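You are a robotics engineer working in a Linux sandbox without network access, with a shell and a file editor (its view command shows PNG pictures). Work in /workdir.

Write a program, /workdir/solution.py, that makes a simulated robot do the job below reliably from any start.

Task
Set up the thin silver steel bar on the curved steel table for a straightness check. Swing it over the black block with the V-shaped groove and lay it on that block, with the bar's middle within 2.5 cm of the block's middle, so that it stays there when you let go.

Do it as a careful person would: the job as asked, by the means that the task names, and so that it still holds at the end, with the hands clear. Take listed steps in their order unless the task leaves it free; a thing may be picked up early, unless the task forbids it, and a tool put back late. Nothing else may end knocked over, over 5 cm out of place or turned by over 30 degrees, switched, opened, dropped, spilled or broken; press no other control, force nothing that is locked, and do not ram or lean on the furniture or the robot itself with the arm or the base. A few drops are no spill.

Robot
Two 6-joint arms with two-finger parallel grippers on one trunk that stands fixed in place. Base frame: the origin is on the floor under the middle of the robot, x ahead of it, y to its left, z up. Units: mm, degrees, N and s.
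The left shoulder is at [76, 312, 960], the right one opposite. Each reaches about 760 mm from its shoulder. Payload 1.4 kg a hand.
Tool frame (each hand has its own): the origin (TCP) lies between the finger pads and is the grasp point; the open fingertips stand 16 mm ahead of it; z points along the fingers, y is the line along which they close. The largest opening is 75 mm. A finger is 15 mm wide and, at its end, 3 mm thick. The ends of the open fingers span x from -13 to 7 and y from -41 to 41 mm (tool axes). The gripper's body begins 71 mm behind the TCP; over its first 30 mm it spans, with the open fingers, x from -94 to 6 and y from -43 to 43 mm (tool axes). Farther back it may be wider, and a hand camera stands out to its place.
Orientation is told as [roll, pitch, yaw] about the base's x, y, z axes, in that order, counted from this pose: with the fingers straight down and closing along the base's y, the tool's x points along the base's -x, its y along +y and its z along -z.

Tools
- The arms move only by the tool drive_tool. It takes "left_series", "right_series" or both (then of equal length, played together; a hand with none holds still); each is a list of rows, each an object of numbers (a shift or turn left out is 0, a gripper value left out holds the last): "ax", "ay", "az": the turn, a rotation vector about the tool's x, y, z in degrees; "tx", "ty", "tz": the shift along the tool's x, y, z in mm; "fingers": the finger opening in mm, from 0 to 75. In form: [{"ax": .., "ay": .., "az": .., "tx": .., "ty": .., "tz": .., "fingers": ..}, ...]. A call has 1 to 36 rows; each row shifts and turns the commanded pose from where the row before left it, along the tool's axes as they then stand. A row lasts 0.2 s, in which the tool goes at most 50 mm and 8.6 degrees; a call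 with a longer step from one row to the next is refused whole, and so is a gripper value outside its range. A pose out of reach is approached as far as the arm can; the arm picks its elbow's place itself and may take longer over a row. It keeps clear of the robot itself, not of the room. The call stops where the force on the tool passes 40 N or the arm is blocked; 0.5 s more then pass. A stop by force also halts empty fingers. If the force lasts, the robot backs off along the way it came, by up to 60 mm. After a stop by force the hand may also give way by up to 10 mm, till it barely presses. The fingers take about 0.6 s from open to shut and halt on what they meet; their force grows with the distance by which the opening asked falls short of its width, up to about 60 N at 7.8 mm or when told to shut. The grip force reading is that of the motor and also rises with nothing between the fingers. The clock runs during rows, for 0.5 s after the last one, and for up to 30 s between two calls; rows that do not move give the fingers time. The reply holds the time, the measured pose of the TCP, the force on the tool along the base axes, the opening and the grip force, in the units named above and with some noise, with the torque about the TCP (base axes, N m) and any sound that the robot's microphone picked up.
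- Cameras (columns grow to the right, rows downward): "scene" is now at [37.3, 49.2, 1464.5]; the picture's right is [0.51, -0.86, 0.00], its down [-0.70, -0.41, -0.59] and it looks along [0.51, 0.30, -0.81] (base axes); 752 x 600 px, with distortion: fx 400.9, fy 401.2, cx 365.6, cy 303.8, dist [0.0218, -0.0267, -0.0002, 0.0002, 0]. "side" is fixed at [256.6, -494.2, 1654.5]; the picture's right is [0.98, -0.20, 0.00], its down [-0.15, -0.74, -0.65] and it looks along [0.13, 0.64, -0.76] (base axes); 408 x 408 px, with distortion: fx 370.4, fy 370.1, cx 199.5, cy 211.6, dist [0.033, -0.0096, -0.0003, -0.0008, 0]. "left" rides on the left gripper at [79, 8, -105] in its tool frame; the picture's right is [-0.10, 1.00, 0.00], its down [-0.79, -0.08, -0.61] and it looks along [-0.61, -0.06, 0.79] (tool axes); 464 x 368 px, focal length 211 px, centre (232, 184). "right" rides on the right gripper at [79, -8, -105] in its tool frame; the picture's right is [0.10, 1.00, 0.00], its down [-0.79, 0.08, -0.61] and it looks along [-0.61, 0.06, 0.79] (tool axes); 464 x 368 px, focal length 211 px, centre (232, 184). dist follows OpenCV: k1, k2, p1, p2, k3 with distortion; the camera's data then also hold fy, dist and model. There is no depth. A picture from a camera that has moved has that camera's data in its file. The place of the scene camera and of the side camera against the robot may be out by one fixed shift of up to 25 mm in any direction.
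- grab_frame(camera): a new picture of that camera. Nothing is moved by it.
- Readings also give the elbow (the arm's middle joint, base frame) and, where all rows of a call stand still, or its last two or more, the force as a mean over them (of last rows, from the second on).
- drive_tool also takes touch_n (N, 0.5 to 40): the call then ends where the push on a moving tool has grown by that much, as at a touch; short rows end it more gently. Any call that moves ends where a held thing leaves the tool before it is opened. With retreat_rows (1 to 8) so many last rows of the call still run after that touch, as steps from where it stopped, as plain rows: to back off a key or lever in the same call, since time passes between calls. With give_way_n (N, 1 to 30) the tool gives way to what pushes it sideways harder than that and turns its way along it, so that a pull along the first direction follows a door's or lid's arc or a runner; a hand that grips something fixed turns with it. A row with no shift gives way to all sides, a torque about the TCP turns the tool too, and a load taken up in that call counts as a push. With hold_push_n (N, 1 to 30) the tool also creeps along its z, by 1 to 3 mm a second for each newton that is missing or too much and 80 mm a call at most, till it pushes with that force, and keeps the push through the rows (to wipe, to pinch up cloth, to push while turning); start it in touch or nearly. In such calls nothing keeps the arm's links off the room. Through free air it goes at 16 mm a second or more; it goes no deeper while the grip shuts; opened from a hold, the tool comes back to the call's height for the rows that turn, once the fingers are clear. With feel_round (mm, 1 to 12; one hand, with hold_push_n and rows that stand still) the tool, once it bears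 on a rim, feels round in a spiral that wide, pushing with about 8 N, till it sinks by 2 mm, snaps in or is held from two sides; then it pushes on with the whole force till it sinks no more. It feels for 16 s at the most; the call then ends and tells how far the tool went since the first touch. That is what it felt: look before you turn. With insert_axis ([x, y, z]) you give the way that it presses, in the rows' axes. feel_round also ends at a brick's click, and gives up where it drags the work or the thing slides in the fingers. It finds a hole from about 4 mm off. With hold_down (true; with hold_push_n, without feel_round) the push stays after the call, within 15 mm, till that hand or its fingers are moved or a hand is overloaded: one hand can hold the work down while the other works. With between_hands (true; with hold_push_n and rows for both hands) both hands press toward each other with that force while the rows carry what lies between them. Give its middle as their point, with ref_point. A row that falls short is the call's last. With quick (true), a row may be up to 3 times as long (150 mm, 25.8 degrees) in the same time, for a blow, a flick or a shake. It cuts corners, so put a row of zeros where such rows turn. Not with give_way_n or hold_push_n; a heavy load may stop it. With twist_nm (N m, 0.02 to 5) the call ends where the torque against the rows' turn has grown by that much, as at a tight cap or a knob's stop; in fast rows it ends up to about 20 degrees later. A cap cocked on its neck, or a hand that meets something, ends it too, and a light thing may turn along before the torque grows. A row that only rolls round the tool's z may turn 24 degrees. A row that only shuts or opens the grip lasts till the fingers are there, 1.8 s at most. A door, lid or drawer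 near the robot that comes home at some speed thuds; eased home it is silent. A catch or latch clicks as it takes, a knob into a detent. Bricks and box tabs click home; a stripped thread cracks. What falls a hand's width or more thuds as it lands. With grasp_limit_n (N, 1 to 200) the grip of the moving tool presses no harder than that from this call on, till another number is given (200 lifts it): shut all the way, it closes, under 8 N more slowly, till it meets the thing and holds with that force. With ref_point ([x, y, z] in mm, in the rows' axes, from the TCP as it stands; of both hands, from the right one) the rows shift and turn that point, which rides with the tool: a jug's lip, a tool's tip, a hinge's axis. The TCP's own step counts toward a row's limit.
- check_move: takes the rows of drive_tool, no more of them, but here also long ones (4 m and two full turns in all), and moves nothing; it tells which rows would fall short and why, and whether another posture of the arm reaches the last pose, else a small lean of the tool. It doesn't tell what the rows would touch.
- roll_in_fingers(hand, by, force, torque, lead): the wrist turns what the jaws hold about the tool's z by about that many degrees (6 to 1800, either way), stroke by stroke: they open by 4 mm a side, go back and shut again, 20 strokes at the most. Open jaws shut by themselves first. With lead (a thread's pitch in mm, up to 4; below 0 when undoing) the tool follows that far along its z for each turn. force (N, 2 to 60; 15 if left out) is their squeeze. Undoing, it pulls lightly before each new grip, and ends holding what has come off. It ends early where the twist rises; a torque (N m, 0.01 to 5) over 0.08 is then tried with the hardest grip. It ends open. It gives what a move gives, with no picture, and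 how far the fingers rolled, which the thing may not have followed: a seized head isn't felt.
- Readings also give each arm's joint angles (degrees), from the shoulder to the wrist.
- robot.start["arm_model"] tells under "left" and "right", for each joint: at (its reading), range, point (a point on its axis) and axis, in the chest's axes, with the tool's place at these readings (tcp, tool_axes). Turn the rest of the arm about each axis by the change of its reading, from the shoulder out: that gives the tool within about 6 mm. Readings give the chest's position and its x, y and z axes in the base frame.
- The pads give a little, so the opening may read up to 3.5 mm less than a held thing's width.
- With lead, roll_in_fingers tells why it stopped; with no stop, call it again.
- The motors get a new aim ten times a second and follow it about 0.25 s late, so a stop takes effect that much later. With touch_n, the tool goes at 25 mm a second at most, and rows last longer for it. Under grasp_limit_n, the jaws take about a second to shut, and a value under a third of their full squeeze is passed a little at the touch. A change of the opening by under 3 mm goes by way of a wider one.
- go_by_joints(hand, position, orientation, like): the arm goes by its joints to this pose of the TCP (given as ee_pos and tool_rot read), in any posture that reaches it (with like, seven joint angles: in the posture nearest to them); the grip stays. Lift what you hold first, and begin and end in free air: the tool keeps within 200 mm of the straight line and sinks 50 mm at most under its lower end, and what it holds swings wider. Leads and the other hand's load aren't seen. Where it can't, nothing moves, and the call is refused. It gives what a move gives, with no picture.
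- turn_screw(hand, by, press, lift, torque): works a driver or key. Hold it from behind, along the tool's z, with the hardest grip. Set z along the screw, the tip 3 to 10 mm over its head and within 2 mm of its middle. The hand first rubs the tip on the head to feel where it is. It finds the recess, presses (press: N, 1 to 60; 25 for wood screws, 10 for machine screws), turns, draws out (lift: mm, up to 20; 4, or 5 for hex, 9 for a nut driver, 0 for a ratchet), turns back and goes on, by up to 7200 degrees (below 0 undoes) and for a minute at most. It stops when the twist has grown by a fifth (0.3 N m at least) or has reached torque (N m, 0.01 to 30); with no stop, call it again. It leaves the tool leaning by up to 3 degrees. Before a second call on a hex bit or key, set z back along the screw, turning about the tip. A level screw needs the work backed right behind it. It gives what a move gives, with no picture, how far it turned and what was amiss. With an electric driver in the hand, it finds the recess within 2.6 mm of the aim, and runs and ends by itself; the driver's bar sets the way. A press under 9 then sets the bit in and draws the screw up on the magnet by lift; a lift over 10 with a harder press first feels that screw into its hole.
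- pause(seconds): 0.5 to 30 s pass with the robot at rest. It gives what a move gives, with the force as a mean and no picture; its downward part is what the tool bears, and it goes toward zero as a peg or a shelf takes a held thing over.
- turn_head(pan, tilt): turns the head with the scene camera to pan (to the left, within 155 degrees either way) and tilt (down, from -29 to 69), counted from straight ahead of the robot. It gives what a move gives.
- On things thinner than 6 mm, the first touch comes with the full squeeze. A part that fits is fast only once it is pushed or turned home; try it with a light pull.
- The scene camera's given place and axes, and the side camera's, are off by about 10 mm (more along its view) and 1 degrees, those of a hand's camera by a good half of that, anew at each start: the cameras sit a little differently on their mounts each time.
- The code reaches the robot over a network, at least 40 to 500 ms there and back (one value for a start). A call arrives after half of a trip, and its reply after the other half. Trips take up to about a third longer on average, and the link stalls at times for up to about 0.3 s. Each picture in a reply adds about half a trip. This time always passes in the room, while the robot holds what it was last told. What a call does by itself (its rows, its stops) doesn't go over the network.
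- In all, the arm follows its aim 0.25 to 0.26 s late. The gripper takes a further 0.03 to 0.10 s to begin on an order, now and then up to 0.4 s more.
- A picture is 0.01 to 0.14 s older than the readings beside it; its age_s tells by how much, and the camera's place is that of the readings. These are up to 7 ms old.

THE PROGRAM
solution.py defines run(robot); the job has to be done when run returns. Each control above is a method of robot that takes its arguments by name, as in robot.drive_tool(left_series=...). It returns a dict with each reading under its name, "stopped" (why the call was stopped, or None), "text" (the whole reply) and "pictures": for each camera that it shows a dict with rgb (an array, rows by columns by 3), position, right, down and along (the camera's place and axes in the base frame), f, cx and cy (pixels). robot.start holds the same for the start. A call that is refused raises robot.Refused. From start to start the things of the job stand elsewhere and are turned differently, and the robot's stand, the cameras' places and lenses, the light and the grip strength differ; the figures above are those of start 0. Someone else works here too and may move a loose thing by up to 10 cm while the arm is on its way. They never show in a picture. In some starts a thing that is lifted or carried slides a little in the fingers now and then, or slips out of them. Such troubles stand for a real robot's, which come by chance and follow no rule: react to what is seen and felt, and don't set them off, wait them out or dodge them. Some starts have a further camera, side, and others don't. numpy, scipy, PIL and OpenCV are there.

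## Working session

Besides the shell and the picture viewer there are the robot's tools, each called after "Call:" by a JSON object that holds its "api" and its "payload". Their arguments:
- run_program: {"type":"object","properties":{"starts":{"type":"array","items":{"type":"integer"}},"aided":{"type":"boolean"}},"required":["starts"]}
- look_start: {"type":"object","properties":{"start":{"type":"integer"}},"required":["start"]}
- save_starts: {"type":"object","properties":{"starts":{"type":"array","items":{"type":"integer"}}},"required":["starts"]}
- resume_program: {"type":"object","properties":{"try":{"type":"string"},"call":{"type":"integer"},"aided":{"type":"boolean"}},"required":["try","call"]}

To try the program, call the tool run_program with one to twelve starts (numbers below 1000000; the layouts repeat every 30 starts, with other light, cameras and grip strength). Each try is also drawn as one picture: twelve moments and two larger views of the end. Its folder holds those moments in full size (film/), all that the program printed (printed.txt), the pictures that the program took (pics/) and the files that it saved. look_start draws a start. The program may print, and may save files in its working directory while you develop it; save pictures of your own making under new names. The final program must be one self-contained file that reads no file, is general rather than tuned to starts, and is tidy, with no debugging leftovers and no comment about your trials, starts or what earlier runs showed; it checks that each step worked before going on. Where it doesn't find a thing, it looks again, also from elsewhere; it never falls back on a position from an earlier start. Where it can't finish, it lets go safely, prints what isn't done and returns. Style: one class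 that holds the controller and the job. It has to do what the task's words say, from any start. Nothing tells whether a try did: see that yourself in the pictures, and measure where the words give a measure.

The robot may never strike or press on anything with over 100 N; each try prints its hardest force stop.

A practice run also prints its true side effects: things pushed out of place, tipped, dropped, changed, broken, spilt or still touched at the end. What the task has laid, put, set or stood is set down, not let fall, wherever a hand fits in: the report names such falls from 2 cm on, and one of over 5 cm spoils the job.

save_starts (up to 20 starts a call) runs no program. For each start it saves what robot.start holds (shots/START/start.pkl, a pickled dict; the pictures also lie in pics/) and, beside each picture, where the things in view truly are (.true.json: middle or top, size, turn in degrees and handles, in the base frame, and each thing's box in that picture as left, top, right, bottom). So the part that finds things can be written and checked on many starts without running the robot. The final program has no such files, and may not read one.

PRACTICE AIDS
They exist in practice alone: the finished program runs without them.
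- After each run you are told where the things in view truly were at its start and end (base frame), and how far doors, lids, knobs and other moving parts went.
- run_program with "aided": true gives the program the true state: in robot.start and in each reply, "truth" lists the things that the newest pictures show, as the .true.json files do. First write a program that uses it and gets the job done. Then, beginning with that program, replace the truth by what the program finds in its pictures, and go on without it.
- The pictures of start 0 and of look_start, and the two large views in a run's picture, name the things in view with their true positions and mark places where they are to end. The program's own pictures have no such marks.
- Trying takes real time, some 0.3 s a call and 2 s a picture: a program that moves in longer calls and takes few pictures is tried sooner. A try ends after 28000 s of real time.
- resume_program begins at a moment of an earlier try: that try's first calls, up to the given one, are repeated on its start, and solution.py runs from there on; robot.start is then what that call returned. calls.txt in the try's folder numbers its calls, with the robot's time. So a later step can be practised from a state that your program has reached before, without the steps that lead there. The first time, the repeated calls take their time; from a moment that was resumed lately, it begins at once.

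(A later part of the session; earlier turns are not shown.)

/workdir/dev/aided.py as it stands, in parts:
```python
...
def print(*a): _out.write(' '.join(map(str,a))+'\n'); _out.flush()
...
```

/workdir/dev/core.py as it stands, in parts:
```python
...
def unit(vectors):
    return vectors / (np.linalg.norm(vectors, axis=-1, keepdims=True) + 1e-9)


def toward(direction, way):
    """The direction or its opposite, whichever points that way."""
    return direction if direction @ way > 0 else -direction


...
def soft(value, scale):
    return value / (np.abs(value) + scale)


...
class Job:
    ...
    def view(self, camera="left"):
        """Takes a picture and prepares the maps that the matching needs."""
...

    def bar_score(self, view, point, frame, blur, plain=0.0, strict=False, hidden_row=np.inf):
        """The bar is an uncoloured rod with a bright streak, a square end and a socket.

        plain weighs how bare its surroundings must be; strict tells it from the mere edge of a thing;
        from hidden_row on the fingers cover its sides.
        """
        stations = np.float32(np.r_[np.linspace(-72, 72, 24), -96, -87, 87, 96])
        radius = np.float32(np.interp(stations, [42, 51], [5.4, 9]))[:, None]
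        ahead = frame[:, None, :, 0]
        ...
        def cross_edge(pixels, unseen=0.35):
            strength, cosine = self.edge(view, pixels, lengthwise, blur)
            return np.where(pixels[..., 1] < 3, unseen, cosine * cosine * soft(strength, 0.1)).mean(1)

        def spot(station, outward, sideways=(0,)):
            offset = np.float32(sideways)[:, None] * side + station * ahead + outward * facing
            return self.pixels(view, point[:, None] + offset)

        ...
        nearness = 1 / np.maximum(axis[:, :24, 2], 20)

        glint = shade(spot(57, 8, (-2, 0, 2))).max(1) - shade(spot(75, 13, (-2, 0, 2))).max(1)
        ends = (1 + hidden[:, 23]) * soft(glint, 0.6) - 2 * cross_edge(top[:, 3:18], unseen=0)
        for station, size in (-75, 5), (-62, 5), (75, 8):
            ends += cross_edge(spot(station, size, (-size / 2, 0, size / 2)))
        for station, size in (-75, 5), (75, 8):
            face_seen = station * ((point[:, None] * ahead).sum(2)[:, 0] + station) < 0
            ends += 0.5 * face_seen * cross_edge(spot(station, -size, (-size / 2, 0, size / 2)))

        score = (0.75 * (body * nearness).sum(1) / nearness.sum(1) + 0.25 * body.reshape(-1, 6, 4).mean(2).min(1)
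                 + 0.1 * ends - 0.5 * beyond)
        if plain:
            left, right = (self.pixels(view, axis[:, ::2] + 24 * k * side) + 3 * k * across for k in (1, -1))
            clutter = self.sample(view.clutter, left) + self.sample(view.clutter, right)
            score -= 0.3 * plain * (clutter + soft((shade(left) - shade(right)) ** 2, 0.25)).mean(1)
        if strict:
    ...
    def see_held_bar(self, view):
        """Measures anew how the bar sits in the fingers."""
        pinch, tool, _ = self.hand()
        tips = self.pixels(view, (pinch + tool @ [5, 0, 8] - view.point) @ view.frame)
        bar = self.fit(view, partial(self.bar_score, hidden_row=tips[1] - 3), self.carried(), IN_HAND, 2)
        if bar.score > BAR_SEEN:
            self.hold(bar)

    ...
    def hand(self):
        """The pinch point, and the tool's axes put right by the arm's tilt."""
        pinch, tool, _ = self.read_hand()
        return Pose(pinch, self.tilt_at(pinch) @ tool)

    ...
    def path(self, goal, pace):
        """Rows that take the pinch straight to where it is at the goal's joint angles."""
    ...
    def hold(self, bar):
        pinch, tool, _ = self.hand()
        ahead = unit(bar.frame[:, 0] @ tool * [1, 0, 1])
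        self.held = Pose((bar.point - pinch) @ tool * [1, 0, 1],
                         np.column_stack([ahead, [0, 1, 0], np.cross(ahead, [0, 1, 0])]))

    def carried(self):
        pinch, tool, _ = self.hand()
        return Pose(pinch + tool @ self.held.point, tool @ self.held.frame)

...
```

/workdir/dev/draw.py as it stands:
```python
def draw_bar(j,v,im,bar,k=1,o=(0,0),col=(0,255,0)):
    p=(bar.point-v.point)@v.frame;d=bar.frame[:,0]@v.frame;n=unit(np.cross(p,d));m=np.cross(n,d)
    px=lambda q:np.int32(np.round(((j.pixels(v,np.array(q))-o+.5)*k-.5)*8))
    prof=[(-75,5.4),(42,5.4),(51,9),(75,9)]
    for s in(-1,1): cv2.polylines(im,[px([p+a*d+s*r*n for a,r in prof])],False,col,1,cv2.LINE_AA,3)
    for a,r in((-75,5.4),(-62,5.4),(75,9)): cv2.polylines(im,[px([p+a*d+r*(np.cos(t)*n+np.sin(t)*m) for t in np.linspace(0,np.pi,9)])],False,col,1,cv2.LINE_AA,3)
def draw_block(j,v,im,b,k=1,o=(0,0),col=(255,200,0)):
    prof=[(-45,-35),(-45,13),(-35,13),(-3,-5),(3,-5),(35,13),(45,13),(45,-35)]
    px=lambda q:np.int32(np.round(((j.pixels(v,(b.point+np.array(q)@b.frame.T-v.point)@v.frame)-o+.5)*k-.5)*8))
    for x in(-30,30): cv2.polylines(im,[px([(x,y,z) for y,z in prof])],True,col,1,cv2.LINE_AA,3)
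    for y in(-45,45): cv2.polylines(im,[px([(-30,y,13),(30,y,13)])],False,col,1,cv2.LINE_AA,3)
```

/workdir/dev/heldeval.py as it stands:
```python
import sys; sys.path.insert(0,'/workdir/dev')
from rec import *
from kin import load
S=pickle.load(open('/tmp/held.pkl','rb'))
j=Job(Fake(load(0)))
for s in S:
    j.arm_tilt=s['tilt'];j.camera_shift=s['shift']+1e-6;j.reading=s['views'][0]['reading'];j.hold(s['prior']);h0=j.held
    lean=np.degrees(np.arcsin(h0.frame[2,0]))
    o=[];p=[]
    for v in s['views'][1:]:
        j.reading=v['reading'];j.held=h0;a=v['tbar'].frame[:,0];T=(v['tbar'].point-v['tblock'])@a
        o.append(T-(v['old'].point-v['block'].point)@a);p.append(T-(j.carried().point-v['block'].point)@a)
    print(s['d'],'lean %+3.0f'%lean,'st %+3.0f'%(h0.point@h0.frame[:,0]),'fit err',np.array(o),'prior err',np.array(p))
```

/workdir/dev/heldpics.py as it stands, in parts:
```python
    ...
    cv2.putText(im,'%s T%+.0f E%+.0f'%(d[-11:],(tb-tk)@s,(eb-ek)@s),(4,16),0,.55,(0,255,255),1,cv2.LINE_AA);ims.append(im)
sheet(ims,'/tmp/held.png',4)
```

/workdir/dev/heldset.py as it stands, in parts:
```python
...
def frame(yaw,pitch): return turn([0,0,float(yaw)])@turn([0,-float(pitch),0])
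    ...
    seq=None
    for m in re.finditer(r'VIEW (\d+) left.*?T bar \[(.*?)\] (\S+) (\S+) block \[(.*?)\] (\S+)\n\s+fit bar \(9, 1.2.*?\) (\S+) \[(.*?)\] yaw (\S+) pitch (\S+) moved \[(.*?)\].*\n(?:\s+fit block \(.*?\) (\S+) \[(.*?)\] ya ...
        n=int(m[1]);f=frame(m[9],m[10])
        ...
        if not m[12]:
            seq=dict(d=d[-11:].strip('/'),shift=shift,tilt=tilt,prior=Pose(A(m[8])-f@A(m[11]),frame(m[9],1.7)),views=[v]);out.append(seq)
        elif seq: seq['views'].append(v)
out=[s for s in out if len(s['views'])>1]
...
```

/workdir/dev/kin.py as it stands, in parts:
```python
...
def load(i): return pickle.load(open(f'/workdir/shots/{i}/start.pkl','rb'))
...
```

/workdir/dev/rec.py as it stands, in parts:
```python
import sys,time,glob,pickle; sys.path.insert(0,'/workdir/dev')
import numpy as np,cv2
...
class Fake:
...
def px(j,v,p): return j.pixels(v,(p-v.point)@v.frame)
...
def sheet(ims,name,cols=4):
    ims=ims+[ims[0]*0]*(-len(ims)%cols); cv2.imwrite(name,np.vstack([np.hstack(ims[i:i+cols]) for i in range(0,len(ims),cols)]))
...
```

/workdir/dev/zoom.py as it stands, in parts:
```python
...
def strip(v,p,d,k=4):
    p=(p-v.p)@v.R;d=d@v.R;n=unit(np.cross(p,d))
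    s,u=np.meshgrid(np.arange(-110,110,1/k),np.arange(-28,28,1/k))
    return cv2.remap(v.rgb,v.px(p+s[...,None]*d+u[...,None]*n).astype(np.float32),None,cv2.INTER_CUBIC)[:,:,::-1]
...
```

```bash
cd /workdir; python3 - <<'E'
s=open('dev/heldset.py').read()
s=s.replace(r"fit bar \(9, 1.2.*?\)",r"fit bar \(\d+, 1.2.*?\)").replace("d=d[-11:].strip('/')","d=d.split('/')[-1]").replace("elif seq: seq['views'].append(v)","elif seq and len(seq['views'])<6: seq['views'].append(v)")
open('dev/heldset.py','w').write(s)
E
python3 dev/heldset.py /tmp/held.pkl 007 008 009 010 011; python3 dev/heldeval.py
```

```text
61 292
007_start32 lean +33 st  -6 fit err [ 1.  2. -1.  0.  2.] prior err [-3. -4. -5. -4. -4.]
007_start33 lean +33 st  +4 fit err [3. 4. 2.] prior err [-4. -5. -5.]
007_start34 lean +28 st  -4 fit err [0. 0. 1. 0.] prior err [-7. -6. -5. -6.]
007_start35 lean +37 st  -2 fit err [ 7.  6. -2. -1. -1.] prior err [ 1.  1. -1. -0.  0.]
007_start36 lean +25 st  -5 fit err [-2.  1. -1. -2.] prior err [-3. -2. -2. -2.]
007_start37 lean +24 st  -1 fit err [-21. -25. -28.] prior err [-28. -31. -30.]
007_start37 lean  -4 st  +4 fit err [ 9. 38. 37. 37. 38.] prior err [ 7. 45. 44. 43. 43.]
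007_start37 lean +42 st  -6 fit err [26. 25. 26. 26.] prior err [28. 27. 28. 28.]
007_start37 lean -42 st +17 fit err [56. 57. 54. 54.] prior err [54. 55. 55. 54.]
007_start37 lean -33 st  +6 fit err [26. 24. 25. 25. 21.] prior err [43. 44. 47. 46. 49.]
007_start38 lean +24 st -13 fit err [-2. -0. -1.] prior err [-4. -3. -2.]
007_start39 lean +24 st  -6 fit err [ 0.  1.  1. -1. -0.] prior err [-4. -3. -4. -4. -4.]
007_start39 lean +23 st  -9 fit err [-0. -1.  4.  2.  2.] prior err [-3. -4.  0. -2. -2.]
007_start39 lean -25 st -12 fit err [-6.  2. -3. -6. -5.] prior err [-12. -10.  -7.  -8.  -9.]
007_start39 lean -28 st -10 fit err [10. 11.  9.] prior err [-2. -4. -4.]
007_start40 lean +24 st -12 fit err [-1. -3. -1.] prior err [-2. -4. -1.]
007_start41 lean +38 st -11 fit err [ 2.  1. -1.] prior err [ -9. -10. -11.]
007_start42 lean -33 st  -1 fit err [-3.  0. -3.] prior err [-10.  -9. -11.]
007_start43 lean +24 st  -3 fit err [-14. -11. -13. -13. -13.] prior err [-19. -20. -21. -22. -21.]
008_start37 lean +30 st  +6 fit err [-1. -0.  0.  0.] prior err [-4. -3. -4. -4.]
008_start39 lean +23 st  +2 fit err [6. 5. 5.] prior err [3. 2. 1.]
008_start43 lean +24 st  +7 fit err [1. 1. 1. 0.] prior err [-1. -0. -1. -2.]
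008_start44 lean +29 st  -4 fit err [8. 8. 7. 6.] prior err [4. 4. 2. 3.]
008_start45 lean +30 st  -1 fit err [-6. -1.  1.  1.] prior err [-1. -2. -1. -1.]
008_start46 lean +24 st  +5 fit err [1. 1. 4.] prior err [1. 2. 3.]
008_start47 lean +24 st  -3 fit err [1. 2. 1. 1.] prior err [-9. -9. -9. -9.]
008_start48 lean +24 st  +4 fit err [6. 5. 1.] prior err [6. 6. 7.]
008_start49 lean +24 st  +4 fit err [-1. -1. -1.] prior err [-6. -6. -6.]
008_start60 lean +24 st  +2 fit err [-1. -0.  0.] prior err [-3. -3. -3.]
008_start61 lean +37 st +19 fit err [ 6.  4. -0.] prior err [-4. -3. -5.]
008_start62 lean +33 st  +3 fit err [-1.  1. -2.] prior err [-11.  -7.  -9.]
009_start63 lean +33 st  +6 fit err [6. 1. 0.] prior err [5. 3. 4.]
009_start64 lean +29 st  -2 fit err [16. 17. 16. 19.] prior err [11. 12. 11. 11.]
009_start64 lean +22 st  -1 fit err [ 8.  9. 11.] prior err [6. 5. 5.]
009_start65 lean +53 st +16 fit err [-13. -14. -10.] prior err [-5. -6. -5.]
009_start66 lean +39 st  +4 fit err [-1. -2.  0.] prior err [-1. -1.  1.]
009_start67 lean +16 st +30 fit err [ 0. -2.  2.] prior err [-1. -2.  1.]
009_start69 lean +30 st  +4 fit err [6. 4. 4.] prior err [6. 5. 5.]
009_start70 lean +34 st  +3 fit err [2. 1. 2.] prior err [12. 12. 13.]
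009_start71 lean +37 st -15 fit err [ 1.  6.  1. -1.] prior err [-21. -17. -20. -20.]
009_start72 lean +42 st  -0 fit err [ 1. -1.  0.] prior err [-1. -1. -1.]
010_start64 lean +28 st +48 fit err [29. 29. 22. 29. 27.] prior err [21. 21. 21. 21. 20.]
010_start73 lean +41 st  +7 fit err [-2. -1.  1. -1.  4.] prior err [2. 2. 2. 2. 1.]
010_start73 lean -43 st -10 fit err [16. 16. 17. 14.] prior err [6. 4. 5. 4.]
010_start75 lean +23 st +20 fit err [-1. -1. -1.] prior err [-3. -4. -4.]
010_start77 lean +44 st +12 fit err [ 12.  -5.  -8. -11. -10.] prior err [-5. -4. -4. -2. -1.]
010_start77 lean +46 st  +2 fit err [-5. -1. -1.  4.  1.] prior err [-2. -2. -3. -2. -2.]
010_start77 lean +46 st  +3 fit err [-3. -1.  3.  1.  2.] prior err [-1. -0.  0. -1. -0.]
010_start77 lean +44 st  +4 fit err [ 0. -1.  1.  6.  3.] prior err [2. 1. 2. 2. 2.]
010_start77 lean +42 st  +3 fit err [ 0. -1.  0.  1.  0.] prior err [5. 4. 4. 4. 3.]
010_start77 lean +40 st  +5 fit err [ 9. 10.  7. 13. 17.] prior err [-1.  1.  1.  1.  4.]
010_start79 lean +18 st -27 fit err [2. 2. 1.] prior err [4. 4. 3.]
010_start90 lean +24 st  +3 fit err [0. 2. 1.] prior err [-0. -2. -2.]
011_start64 lean +30 st  -6 fit err [-1. -2.  0.  0.  1.] prior err [-7. -8. -7. -7. -7.]
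011_start68 lean -27 st  -1 fit err [ 0. -1. -0.] prior err [-0.  0. -1.]
011_start71 lean +23 st +24 fit err [6. 3. 3.] prior err [4. 3. 6.]
011_start76 lean +27 st +37 fit err [ 5.  2. -2.] prior err [3. 3. 0.]
011_start77 lean +24 st  +1 fit err [4. 3. 1.] prior err [2. 2. 1.]
011_start78 lean +24 st  -4 fit err [6. 3. 4.] prior err [-6. -7. -6.]
011_start79 lean +23 st  +4 fit err [5. 5. 4.] prior err [ 1. -1.  0.]
011_start91 lean +37 st +18 fit err [ 5. 10. 10.  8.  9.] prior err [-1. -1. -1. -2. -1.]
```

```bash
cd /workdir; cat > dev/heldstrip.py <<'E'
import sys; sys.path.insert(0,'/workdir/dev')
from rec import *
from kin import load
S=pickle.load(open('/tmp/held.pkl','rb'))
j=Job(Fake(load(0)));ims=[]
for s in S:
    j.arm_tilt=s['tilt'];j.camera_shift=s['shift']+1e-6
    v=s['views'][-1];j.reading=v['reading'];j.robot.pic=v['pic'];w=j.view()
    a=v['tbar'].frame[:,0];e=(v['tbar'].point-v['tblock'])@a-(v['old'].point-v['block'].point)@a
    if abs(e)>14: continue
    p=v['old'];near=-np.sign(p.frame[:,0]@j.hand().frame[:,2])
    c=px(j,w,p.point+(near*70+e)*p.frame[:,0])
    im=np.uint8(255*(v['pic']['rgb'][...,::-1]/255.)**0.6);k=3
    o=np.array([c[0]-30,c[1]-40]).round()
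    im=cv2.warpAffine(im,np.float32([[k,0,-k*o[0]+1],[0,k,-k*o[1]+1]]),(60*k,80*k),flags=cv2.INTER_CUBIC)
    d=p.frame[:,0];n=unit(np.cross(p.point-w.point,d));m=np.cross(d,n);m=toward(m,w.point-p.point)
    for st,r,col in((75,-5,(0,0,255)),(75,5,(0,255,0)),(62,5,(255,200,0))):
        for x,ee in((0,0),(168,e)):
            y=int((px(j,w,p.point+(near*st+ee)*d+r*m)[1]-o[1])*k+1);cv2.line(im,(x,y),(x+12,y),col,2)
    cv2.putText(im,'%s %+.0f'%(s['d'].replace('_start','/'),e),(14,232),0,.5,(0,255,255),1,cv2.LINE_AA);ims.append(im)
sheet(ims,'/tmp/held.png',10)
E
python3 dev/heldstrip.py
```

```text
(no output)
```

View /tmp/held.png

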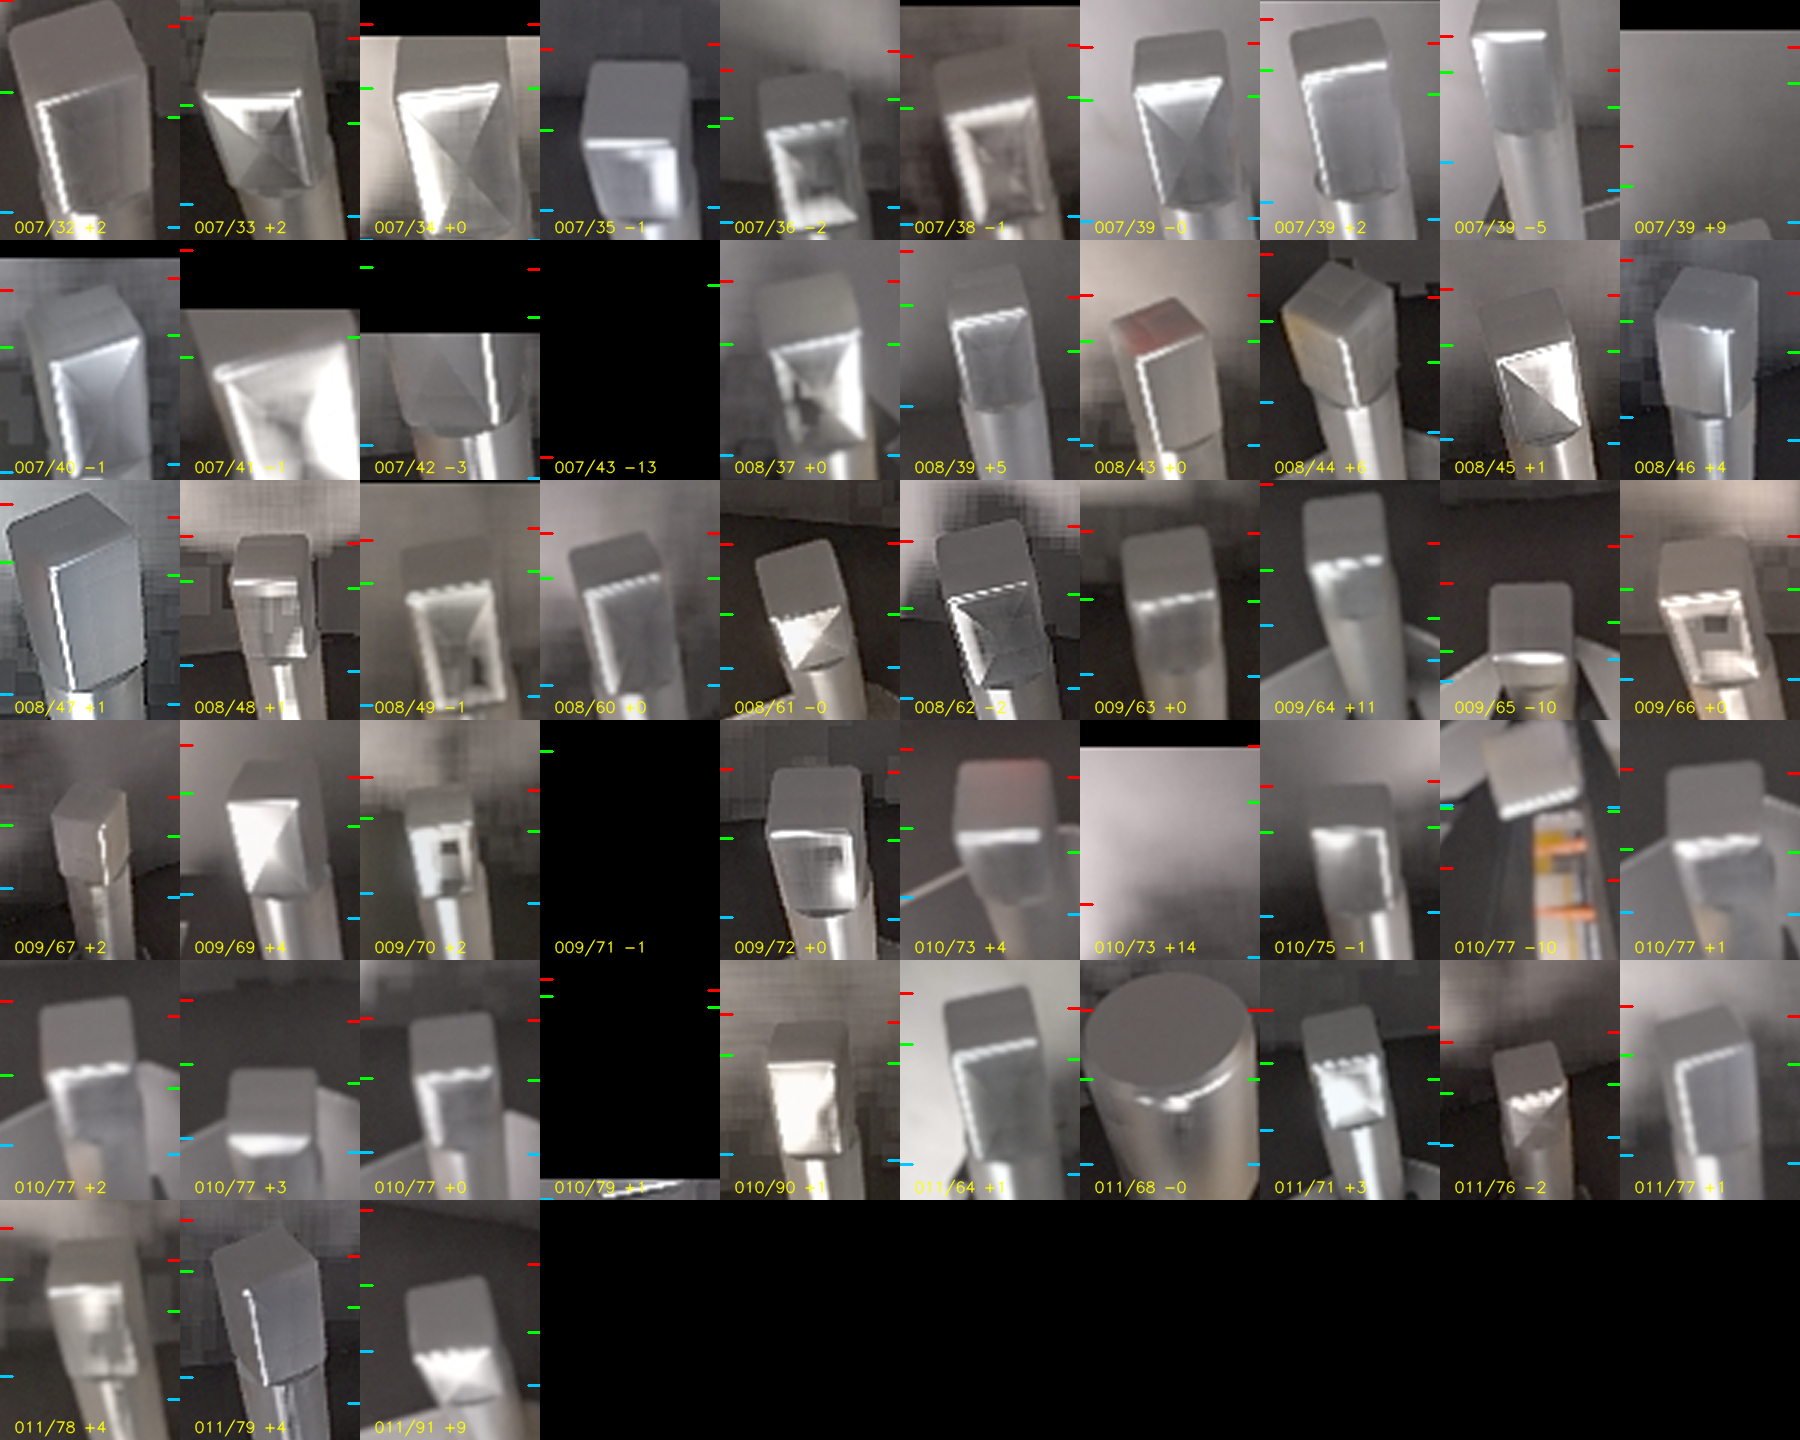

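```bash
cd /workdir; cat > dev/heldvar.py <<'E'
import sys,inspect,textwrap; sys.path.insert(0,'/workdir/dev')
from rec import *
from kin import load
cv2.setNumThreads(1)
S=pickle.load(open('/tmp/held.pkl','rb'))
src=textwrap.dedent(inspect.getsource(Job.bar_score))
V={'base':[],
 'A':[("ends += 0.5 * face_seen","ends += 1.0 * face_seen")],
 'B':[("ends += 0.5 * face_seen * cross_edge(spot(station, -size, (-size / 2, 0, size / 2)))",
       "ends += face_seen * (cross_edge(spot(station, -0.85 * size, (-size / 2, 0, size / 2))) - cross_edge(spot(station, 0, (-size / 2, 0, size / 2))))")],
 'C':[("ends += 0.5 * face_seen * cross_edge(spot(station, -size, (-size / 2, 0, size / 2)))",
       "ends += face_seen * (1.5 * cross_edge(spot(station, -0.85 * size, (-size / 2, 0, size / 2))) - cross_edge(spot(station, 0, (-size / 2, 0, size / 2))))")],
 'D':[("ends += 0.5 * face_seen * cross_edge(spot(station, -size, (-size / 2, 0, size / 2)))",
       "ends += face_seen * (cross_edge(spot(station, -0.85 * size, (-size / 2, 0, size / 2))) + soft(shade(spot(0.985 * station, size, (-size / 2, 0, size / 2))).max(1) - shade(spot(station, 0))[:, 0], 0.4))")],
 'E':[("ends += 0.5 * face_seen * cross_edge(spot(station, -size, (-size / 2, 0, size / 2)))",
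       "ends += 1.5 * face_seen * cross_edge(spot(station, -0.85 * size, (-size / 2, 0, size / 2)))")],
}
exec(open('/workdir/dev/heldvar_extra.py').read())
for name in sys.argv[1:]:
    s_=src
    for a,b in V[name]: assert a in s_,a; s_=s_.replace(a,b)
    ns=dict(vars(core));exec(s_,ns);Job.bar_score=ns['bar_score']
    j=Job(Fake(load(0)));res={}
    for i,s in enumerate(S):
        if s['d'] in('007_start37','007_start43','010_start64','010_start77','009_start65','010_start73'): continue
        j.arm_tilt=s['tilt'];j.camera_shift=s['shift']+1e-6;j.reading=s['views'][0]['reading'];j.hold(s['prior']);e=[]
        for v in s['views'][:4]:
            j.reading=v['reading'];j.robot.pic=v['pic'];j.see_held_bar(j.view())
            if v['block']: a=v['tbar'].frame[:,0];e.append((v['tbar'].point-v['tblock'])@a-(j.carried().point-v['block'].point)@a)
        res['%s.%d'%(s['d'].replace('_start','/'),i)]=e
    pickle.dump(res,open('/tmp/hv_%s.pkl'%name,'wb'))
    e=np.array([x[-1] for x in res.values()]);al=np.concatenate(list(res.values()))
    print(name,'last mean %.1f sd %.1f'%(e.mean(),e.std()),'all mean %.1f sd %.1f n>5: %d/%d'%(al.mean(),al.std(),(abs(al)>5).sum(),len(al)),' '.join('%s:%+.0f'%(k,x[-1]) for k,x in res.items() if abs(x[-1])>4.5),flush=True)
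E
touch dev/heldvar_extra.py; export OMP_NUM_THREADS=1 OPENBLAS_NUM_THREADS=1; (python3 dev/heldvar.py base B D > /tmp/a.txt 2>&1 & python3 dev/heldvar.py A C E > /tmp/b.txt 2>&1; wait); cat /tmp/a.txt /tmp/b.txt
```

```text
base last mean 2.2 sd 3.9 all mean 2.4 sd 4.1 n>5: 32/135 007/39.14:+9 007/42.17:+12 008/39.20:+6 008/44.22:+5 008/60.28:+5 009/64.32:+16 009/64.33:+10 009/66.35:+5 011/91.60:+11
B last mean 1.8 sd 3.3 all mean 2.0 sd 3.4 n>5: 15/135 007/39.14:+9 007/42.17:+12 009/71.39:+13 011/91.60:+11
D last mean 0.3 sd 3.6 all mean 1.0 sd 3.8 n>5: 19/135 007/39.14:+9 007/42.17:-5 008/44.22:+5 009/71.39:-15 010/79.51:-11
A last mean 1.3 sd 3.5 all mean 1.6 sd 3.7 n>5: 19/135 007/39.14:+6 007/42.17:+12 008/44.22:+5 009/64.32:+15 009/71.39:+6 011/91.60:+9
C last mean 1.2 sd 2.4 all mean 1.5 sd 2.9 n>5: 10/135 007/42.17:+12 009/64.33:+5
E last mean 2.0 sd 3.8 all mean 1.9 sd 3.7 n>5: 17/135 007/39.14:+7 007/42.17:+12 009/64.32:+16 009/64.33:+14 009/71.39:+6
```

```bash
cd /workdir; cat > dev/heldvar_extra.py <<'E'
O="ends += 0.5 * face_seen * cross_edge(spot(station, -size, (-size / 2, 0, size / 2)))"
W="(-size / 2, 0, size / 2)"
sil=f"cross_edge(spot(station, -0.85 * size, {W}))";mid=f"cross_edge(spot(station, 0, {W}))"
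rim=f"soft(shade(spot(0.985 * station, size, {W})).max(1) - shade(spot(station, 0))[:, 0], 0.4)"
V['F']=[(O,f"ends += face_seen * (1.5 * {sil} - {mid} + 0.5 * {rim})")]
V['G']=[(O,f"ends += face_seen * (1.5 * {sil} - 1.5 * {mid})")]
V['H']=[(O,f"ends += face_seen * (2 * {sil} - 1.5 * {mid} + 1 * {rim})")]
V['I']=[(O,f"ends += face_seen * (1.5 * {sil} - {mid})"),("(-75, 5), (-62, 5), (75, 8):","(-75, 4.5), (-63, 4.5), (75, 8):")]
V['J']=[(O,f"ends += face_seen * (2 * {sil} - 2 * {mid})")]
V['K']=[(O,f"ends += face_seen * (1.5 * {sil} - {mid} + 1 * {rim})")]
E
export OMP_NUM_THREADS=1 OPENBLAS_NUM_THREADS=1; (python3 dev/heldvar.py F G H > /tmp/a.txt 2>&1 & python3 dev/heldvar.py I J K > /tmp/b.txt 2>&1; wait); cat /tmp/a.txt /tmp/b.txt; ls dev
```

```text
F last mean 0.5 sd 2.7 all mean 0.9 sd 3.1 n>5: 11/135 009/71.39:-14
G last mean 0.6 sd 2.9 all mean 1.0 sd 3.4 n>5: 10/135 007/42.17:+8 009/71.39:-13
H last mean 0.0 sd 3.3 all mean 0.5 sd 3.6 n>5: 13/135 007/42.17:-5 009/71.39:-14 010/79.51:-11
I last mean 2.2 sd 2.8 all mean 2.5 sd 3.0 n>5: 21/135 007/33.1:+5 007/39.12:+5 007/42.17:+11 008/44.22:+6 008/46.24:+5 009/64.33:+5 011/76.56:+6 011/79.59:+5
J last mean 0.2 sd 3.5 all mean 0.5 sd 3.7 n>5: 13/135 007/42.17:+8 009/71.39:-13 010/79.51:-13
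K last mean 0.2 sd 3.3 all mean 0.5 sd 3.4 n>5: 14/135 007/39.14:+6 007/42.17:-5 009/71.39:-14 010/79.51:-10
aided.py
barv.py
blockerr.py
cands.pkl
cands2.pkl
core.py
core_v008.py
draw.py
e1.py
e2.py
e3.py
e4.py
ed.py
f_drop.py
fing.py
fing2.py
heldeval.py
heldpics.py
heldset.py
heldstrip.py
heldvar.py
heldvar_extra.py
kin.py
lays.py
m0.png
m1.png
m2.png
mk.sh
mont.py
off.py
overlay.py
plantest.py
pnp.py
rec.py
s0.txt
s1.txt
scenes.py
sheet.py
strict0.pkl
strict1.pkl
summ.py
t1.py
t10.py
t11.py
t12.py
t13.py
t14.py
t15.py
t16.py
t17.py
t18.py
t2.py
t3.py
t4.py
t5.py
t6.py
t7.py
t8.py
t9.py
t_hand.py
t_held.py
t_scene.py
tags.py
tail.py
v.png
v0.png
vis.py
zoom.py
```

```bash
cd /workdir/dev; cat ed.py; for f in t_scene.py t18.py t17.py t16.py; do echo "== $f"; cat $f | cut -c1-260; done
```

```text
class Ed:
    def __init__(s,p='/workdir/dev/core.py'): s.p=p; s.s=open(p).read()
    def rep(s,a,b):
        assert s.s.count(a)>=1,a
        s.s=s.s.replace(a,b)
    def between(s,a,b,new):
        i=s.s.index(a);k=s.s.index(b,i);s.s=s.s[:i]+new+s.s[k:]
    def save(s): open(s.p,'w').write(s.s)
== t_scene.py
import sys,time,glob; sys.path.insert(0,'/workdir/dev')
from kin import *
from barv import *
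rng=np.random.default_rng(0);tiles=[]
for i in range(20):
  for cam in ('scene',):
    s=load(i)
    if cam not in s['pictures']: continue
    T=truth(i);v=View(s['pictures'][cam]);t=time.time()
    P,D=seeds(v,(953,20),np.array([520,200,953]),np.array([300,500]),20000,rng)
    X=np.c_[P,np.degrees(np.arctan2(D[:,1],D[:,0]))]
    def pose(X): a=np.radians(X[:,3]);return (X[:,:3]-v.p)@v.R,np.c_[np.cos(a),np.sin(a),0*a]@v.R
    f=lambda X,sig:bar_score(v,*pose(X),sig)-.02*((X[:,2]-953)/30)**2
    sch=[(1.2,300,4000,1),(1,100,2000,.6),(.8,30,1000,.3),(.8,1,0,0)];sp=np.array([2,2,2,2.]);b=T['extension bar']
    near=np.linalg.norm(X[:,:2]-b['centre'][:2],axis=1)<130
    for Y in (X[near],X[~near]):
        x,sc=anneal(f,Y,sp,sch,rng)
        _,det,uv=bar_score(v,*pose(x[None]),.8,True)
        print(i,f'{sc:.2f}',np.round(x[:3]-b['centre']),round((x[3]-b['yaw'])%360-180),' '.join(f'{k} {y:.2f}' for k,y in det.items()))
        c=uv.mean(0);im=cv2.warpAffine(v.rgb[:,:,::-1],np.array([[2,0,120-2*c[0]],[0,2,120-2*c[1]]]),(240,240),flags=cv2.INTER_CUBIC)
        for p in uv[[0,23,24,47]]: cv2.circle(im,tuple(np.int32((p-c)*2+120)),1,(0,255,0),-1)
        cv2.putText(im,f'{i} {sc:.2f}',(5,20),0,.6,(0,255,255),2);tiles.append(im)
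cv2.imwrite('dev/v.png',np.vstack([np.hstack(tiles[r:r+8]) for r in range(0,len(tiles),8)]))
== t18.py
from rec import *
import re
# offline: triangulation on recorded three-swing looks
for d,ns in (('78',(7,8,9)),('64',(21,22,23)),('78',(11,12,14))):
    dd='/workdir/runs/010_start'+d;tr=open(dd+'/trace.txt').read();V=[]
    for j,v,b,k,n in views(dd,limit=max(ns)+1):
        if n==1: j.arm_tilt=np.array(re.search(r'tilt \[(.*?)\]',tr).group(1).split(),float)
        if n not in ns: continue
        v.block=j.block=j.fit_block(v,k); j.home=1
        v.bar=j.search_bar(v,j.block.point,(45,45,12,0,12,400),plain=.2,strict=True);V.append(v)
    bar=best(v.bar for v in V);t=time.time();q=j.triangulate(bar,V)
    rel=lambda p,k:((p.point-k.point)@k.frame,np.degrees(np.arctan2(*(p.frame[:,0]@k.frame)[[1,0]])).round(),np.degrees(np.arcsin((p.frame[:,0]@k.frame)[2])).round(),round(float(p.score),2))
    print(d,'single',rel(bar,j.block),'joint',rel(q,j.block),'truth',rel(b,k),round(time.time()-t))
== t17.py
from rec import *
import re
for d in sorted(glob.glob('/workdir/runs/00[789]*')):
    tr=open(d+'/trace.txt').read()
    M={int(m.group(1)):m.groups()[1:] for m in re.finditer(r'VIEW (\d+) left[^\n]*\n\s+fit block \(15[^)]*\) (\S+) \[(.*?)\] yaw (\S+) pitch \S+ [^\n]*\n\s+(fit bar \(25|< find_block)',tr)}
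    if int(sys.argv[1])!=hash(int(d.split('start')[1]))%2 or d.endswith('68'): continue
    for j,v,b,k,n in views(d,limit=40):
        if n not in M: continue
        s,p,y,kind=M[n]
        blk=j.fit(v,j.block_score,Pose(np.array(p.split(),float),turn([0,0,float(y)])),(15,15,15,5,5,6),5)
        out=[]
        for st in False,True:
            q=max((j.fit(v,partial(j.bar_score,strict=st),blk._replace(frame=blk.frame@sw),(25,1.5,2,0,1.5,1),2) for sw in (np.eye(3),turn(180*UP))),key=lambda p:p.score)
            out.append('%.2f off %4.0f'%(q.score,(q.point-blk.point)@blk.frame[:,0]))
        print(d[-11:],'%2d'%n,'LAID' if 'bar' in kind else 'none',' | '.join(out),'T %4.0f'%((b.point-k.point)@blk.frame[:,0]),flush=True)
== t16.py
from rec import *
import re
for d in sorted(glob.glob('/workdir/runs/008*')):
    tr=open(d+'/trace.txt').read()
    M={int(m.group(1)):m.groups()[1:] for m in re.finditer(r'VIEW (\d+) left[^\n]*\n\s+fit bar \(14, 9[^)]*\) (\S+) \[(.*?)\] yaw (\S+) pitch (\S+)',tr)}
    if int(sys.argv[1])!=hash(int(d.split('start')[1]))%2 or d.endswith('68'): continue
    for j,v,b,k,n in views(d,limit=8):
        if n==1:
            sh=re.search(r'tilt \[(.*?)\]',tr).group(1); j.arm_tilt=np.array(sh.split(),float)
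        if n not in M: continue
        s,p,y,pi=M[n]
        if float(s)<.42: continue
        g=Pose(np.array(p.split(),float),turn([0,0,float(y)]))
        out=[]
        for spread,st in ((14,9,8,0,3,4),False),((14,9,8,0,3,4),True),((14,9,8,0,10,4),True):
            q=max((j.fit(v,partial(j.bar_score,strict=st),g._replace(frame=g.frame@sw),spread,2) for sw in (np.eye(3),turn(180*UP))),key=lambda p:p.score)
            o=(q.point-b.point)@level_frame(toward(b.frame[:,0],v.frame[:,2]))
            out.append('%.2f [%3.0f %3.0f %3.0f] p %3.0f y %4.0f'%(q.score,*o,np.degrees(np.arcsin(q.frame[2,0])),turn_vector(q.frame@b.frame.T)[2]))
        print(d[-11:],'%2d'%n,' | '.join(out),flush=True)
```

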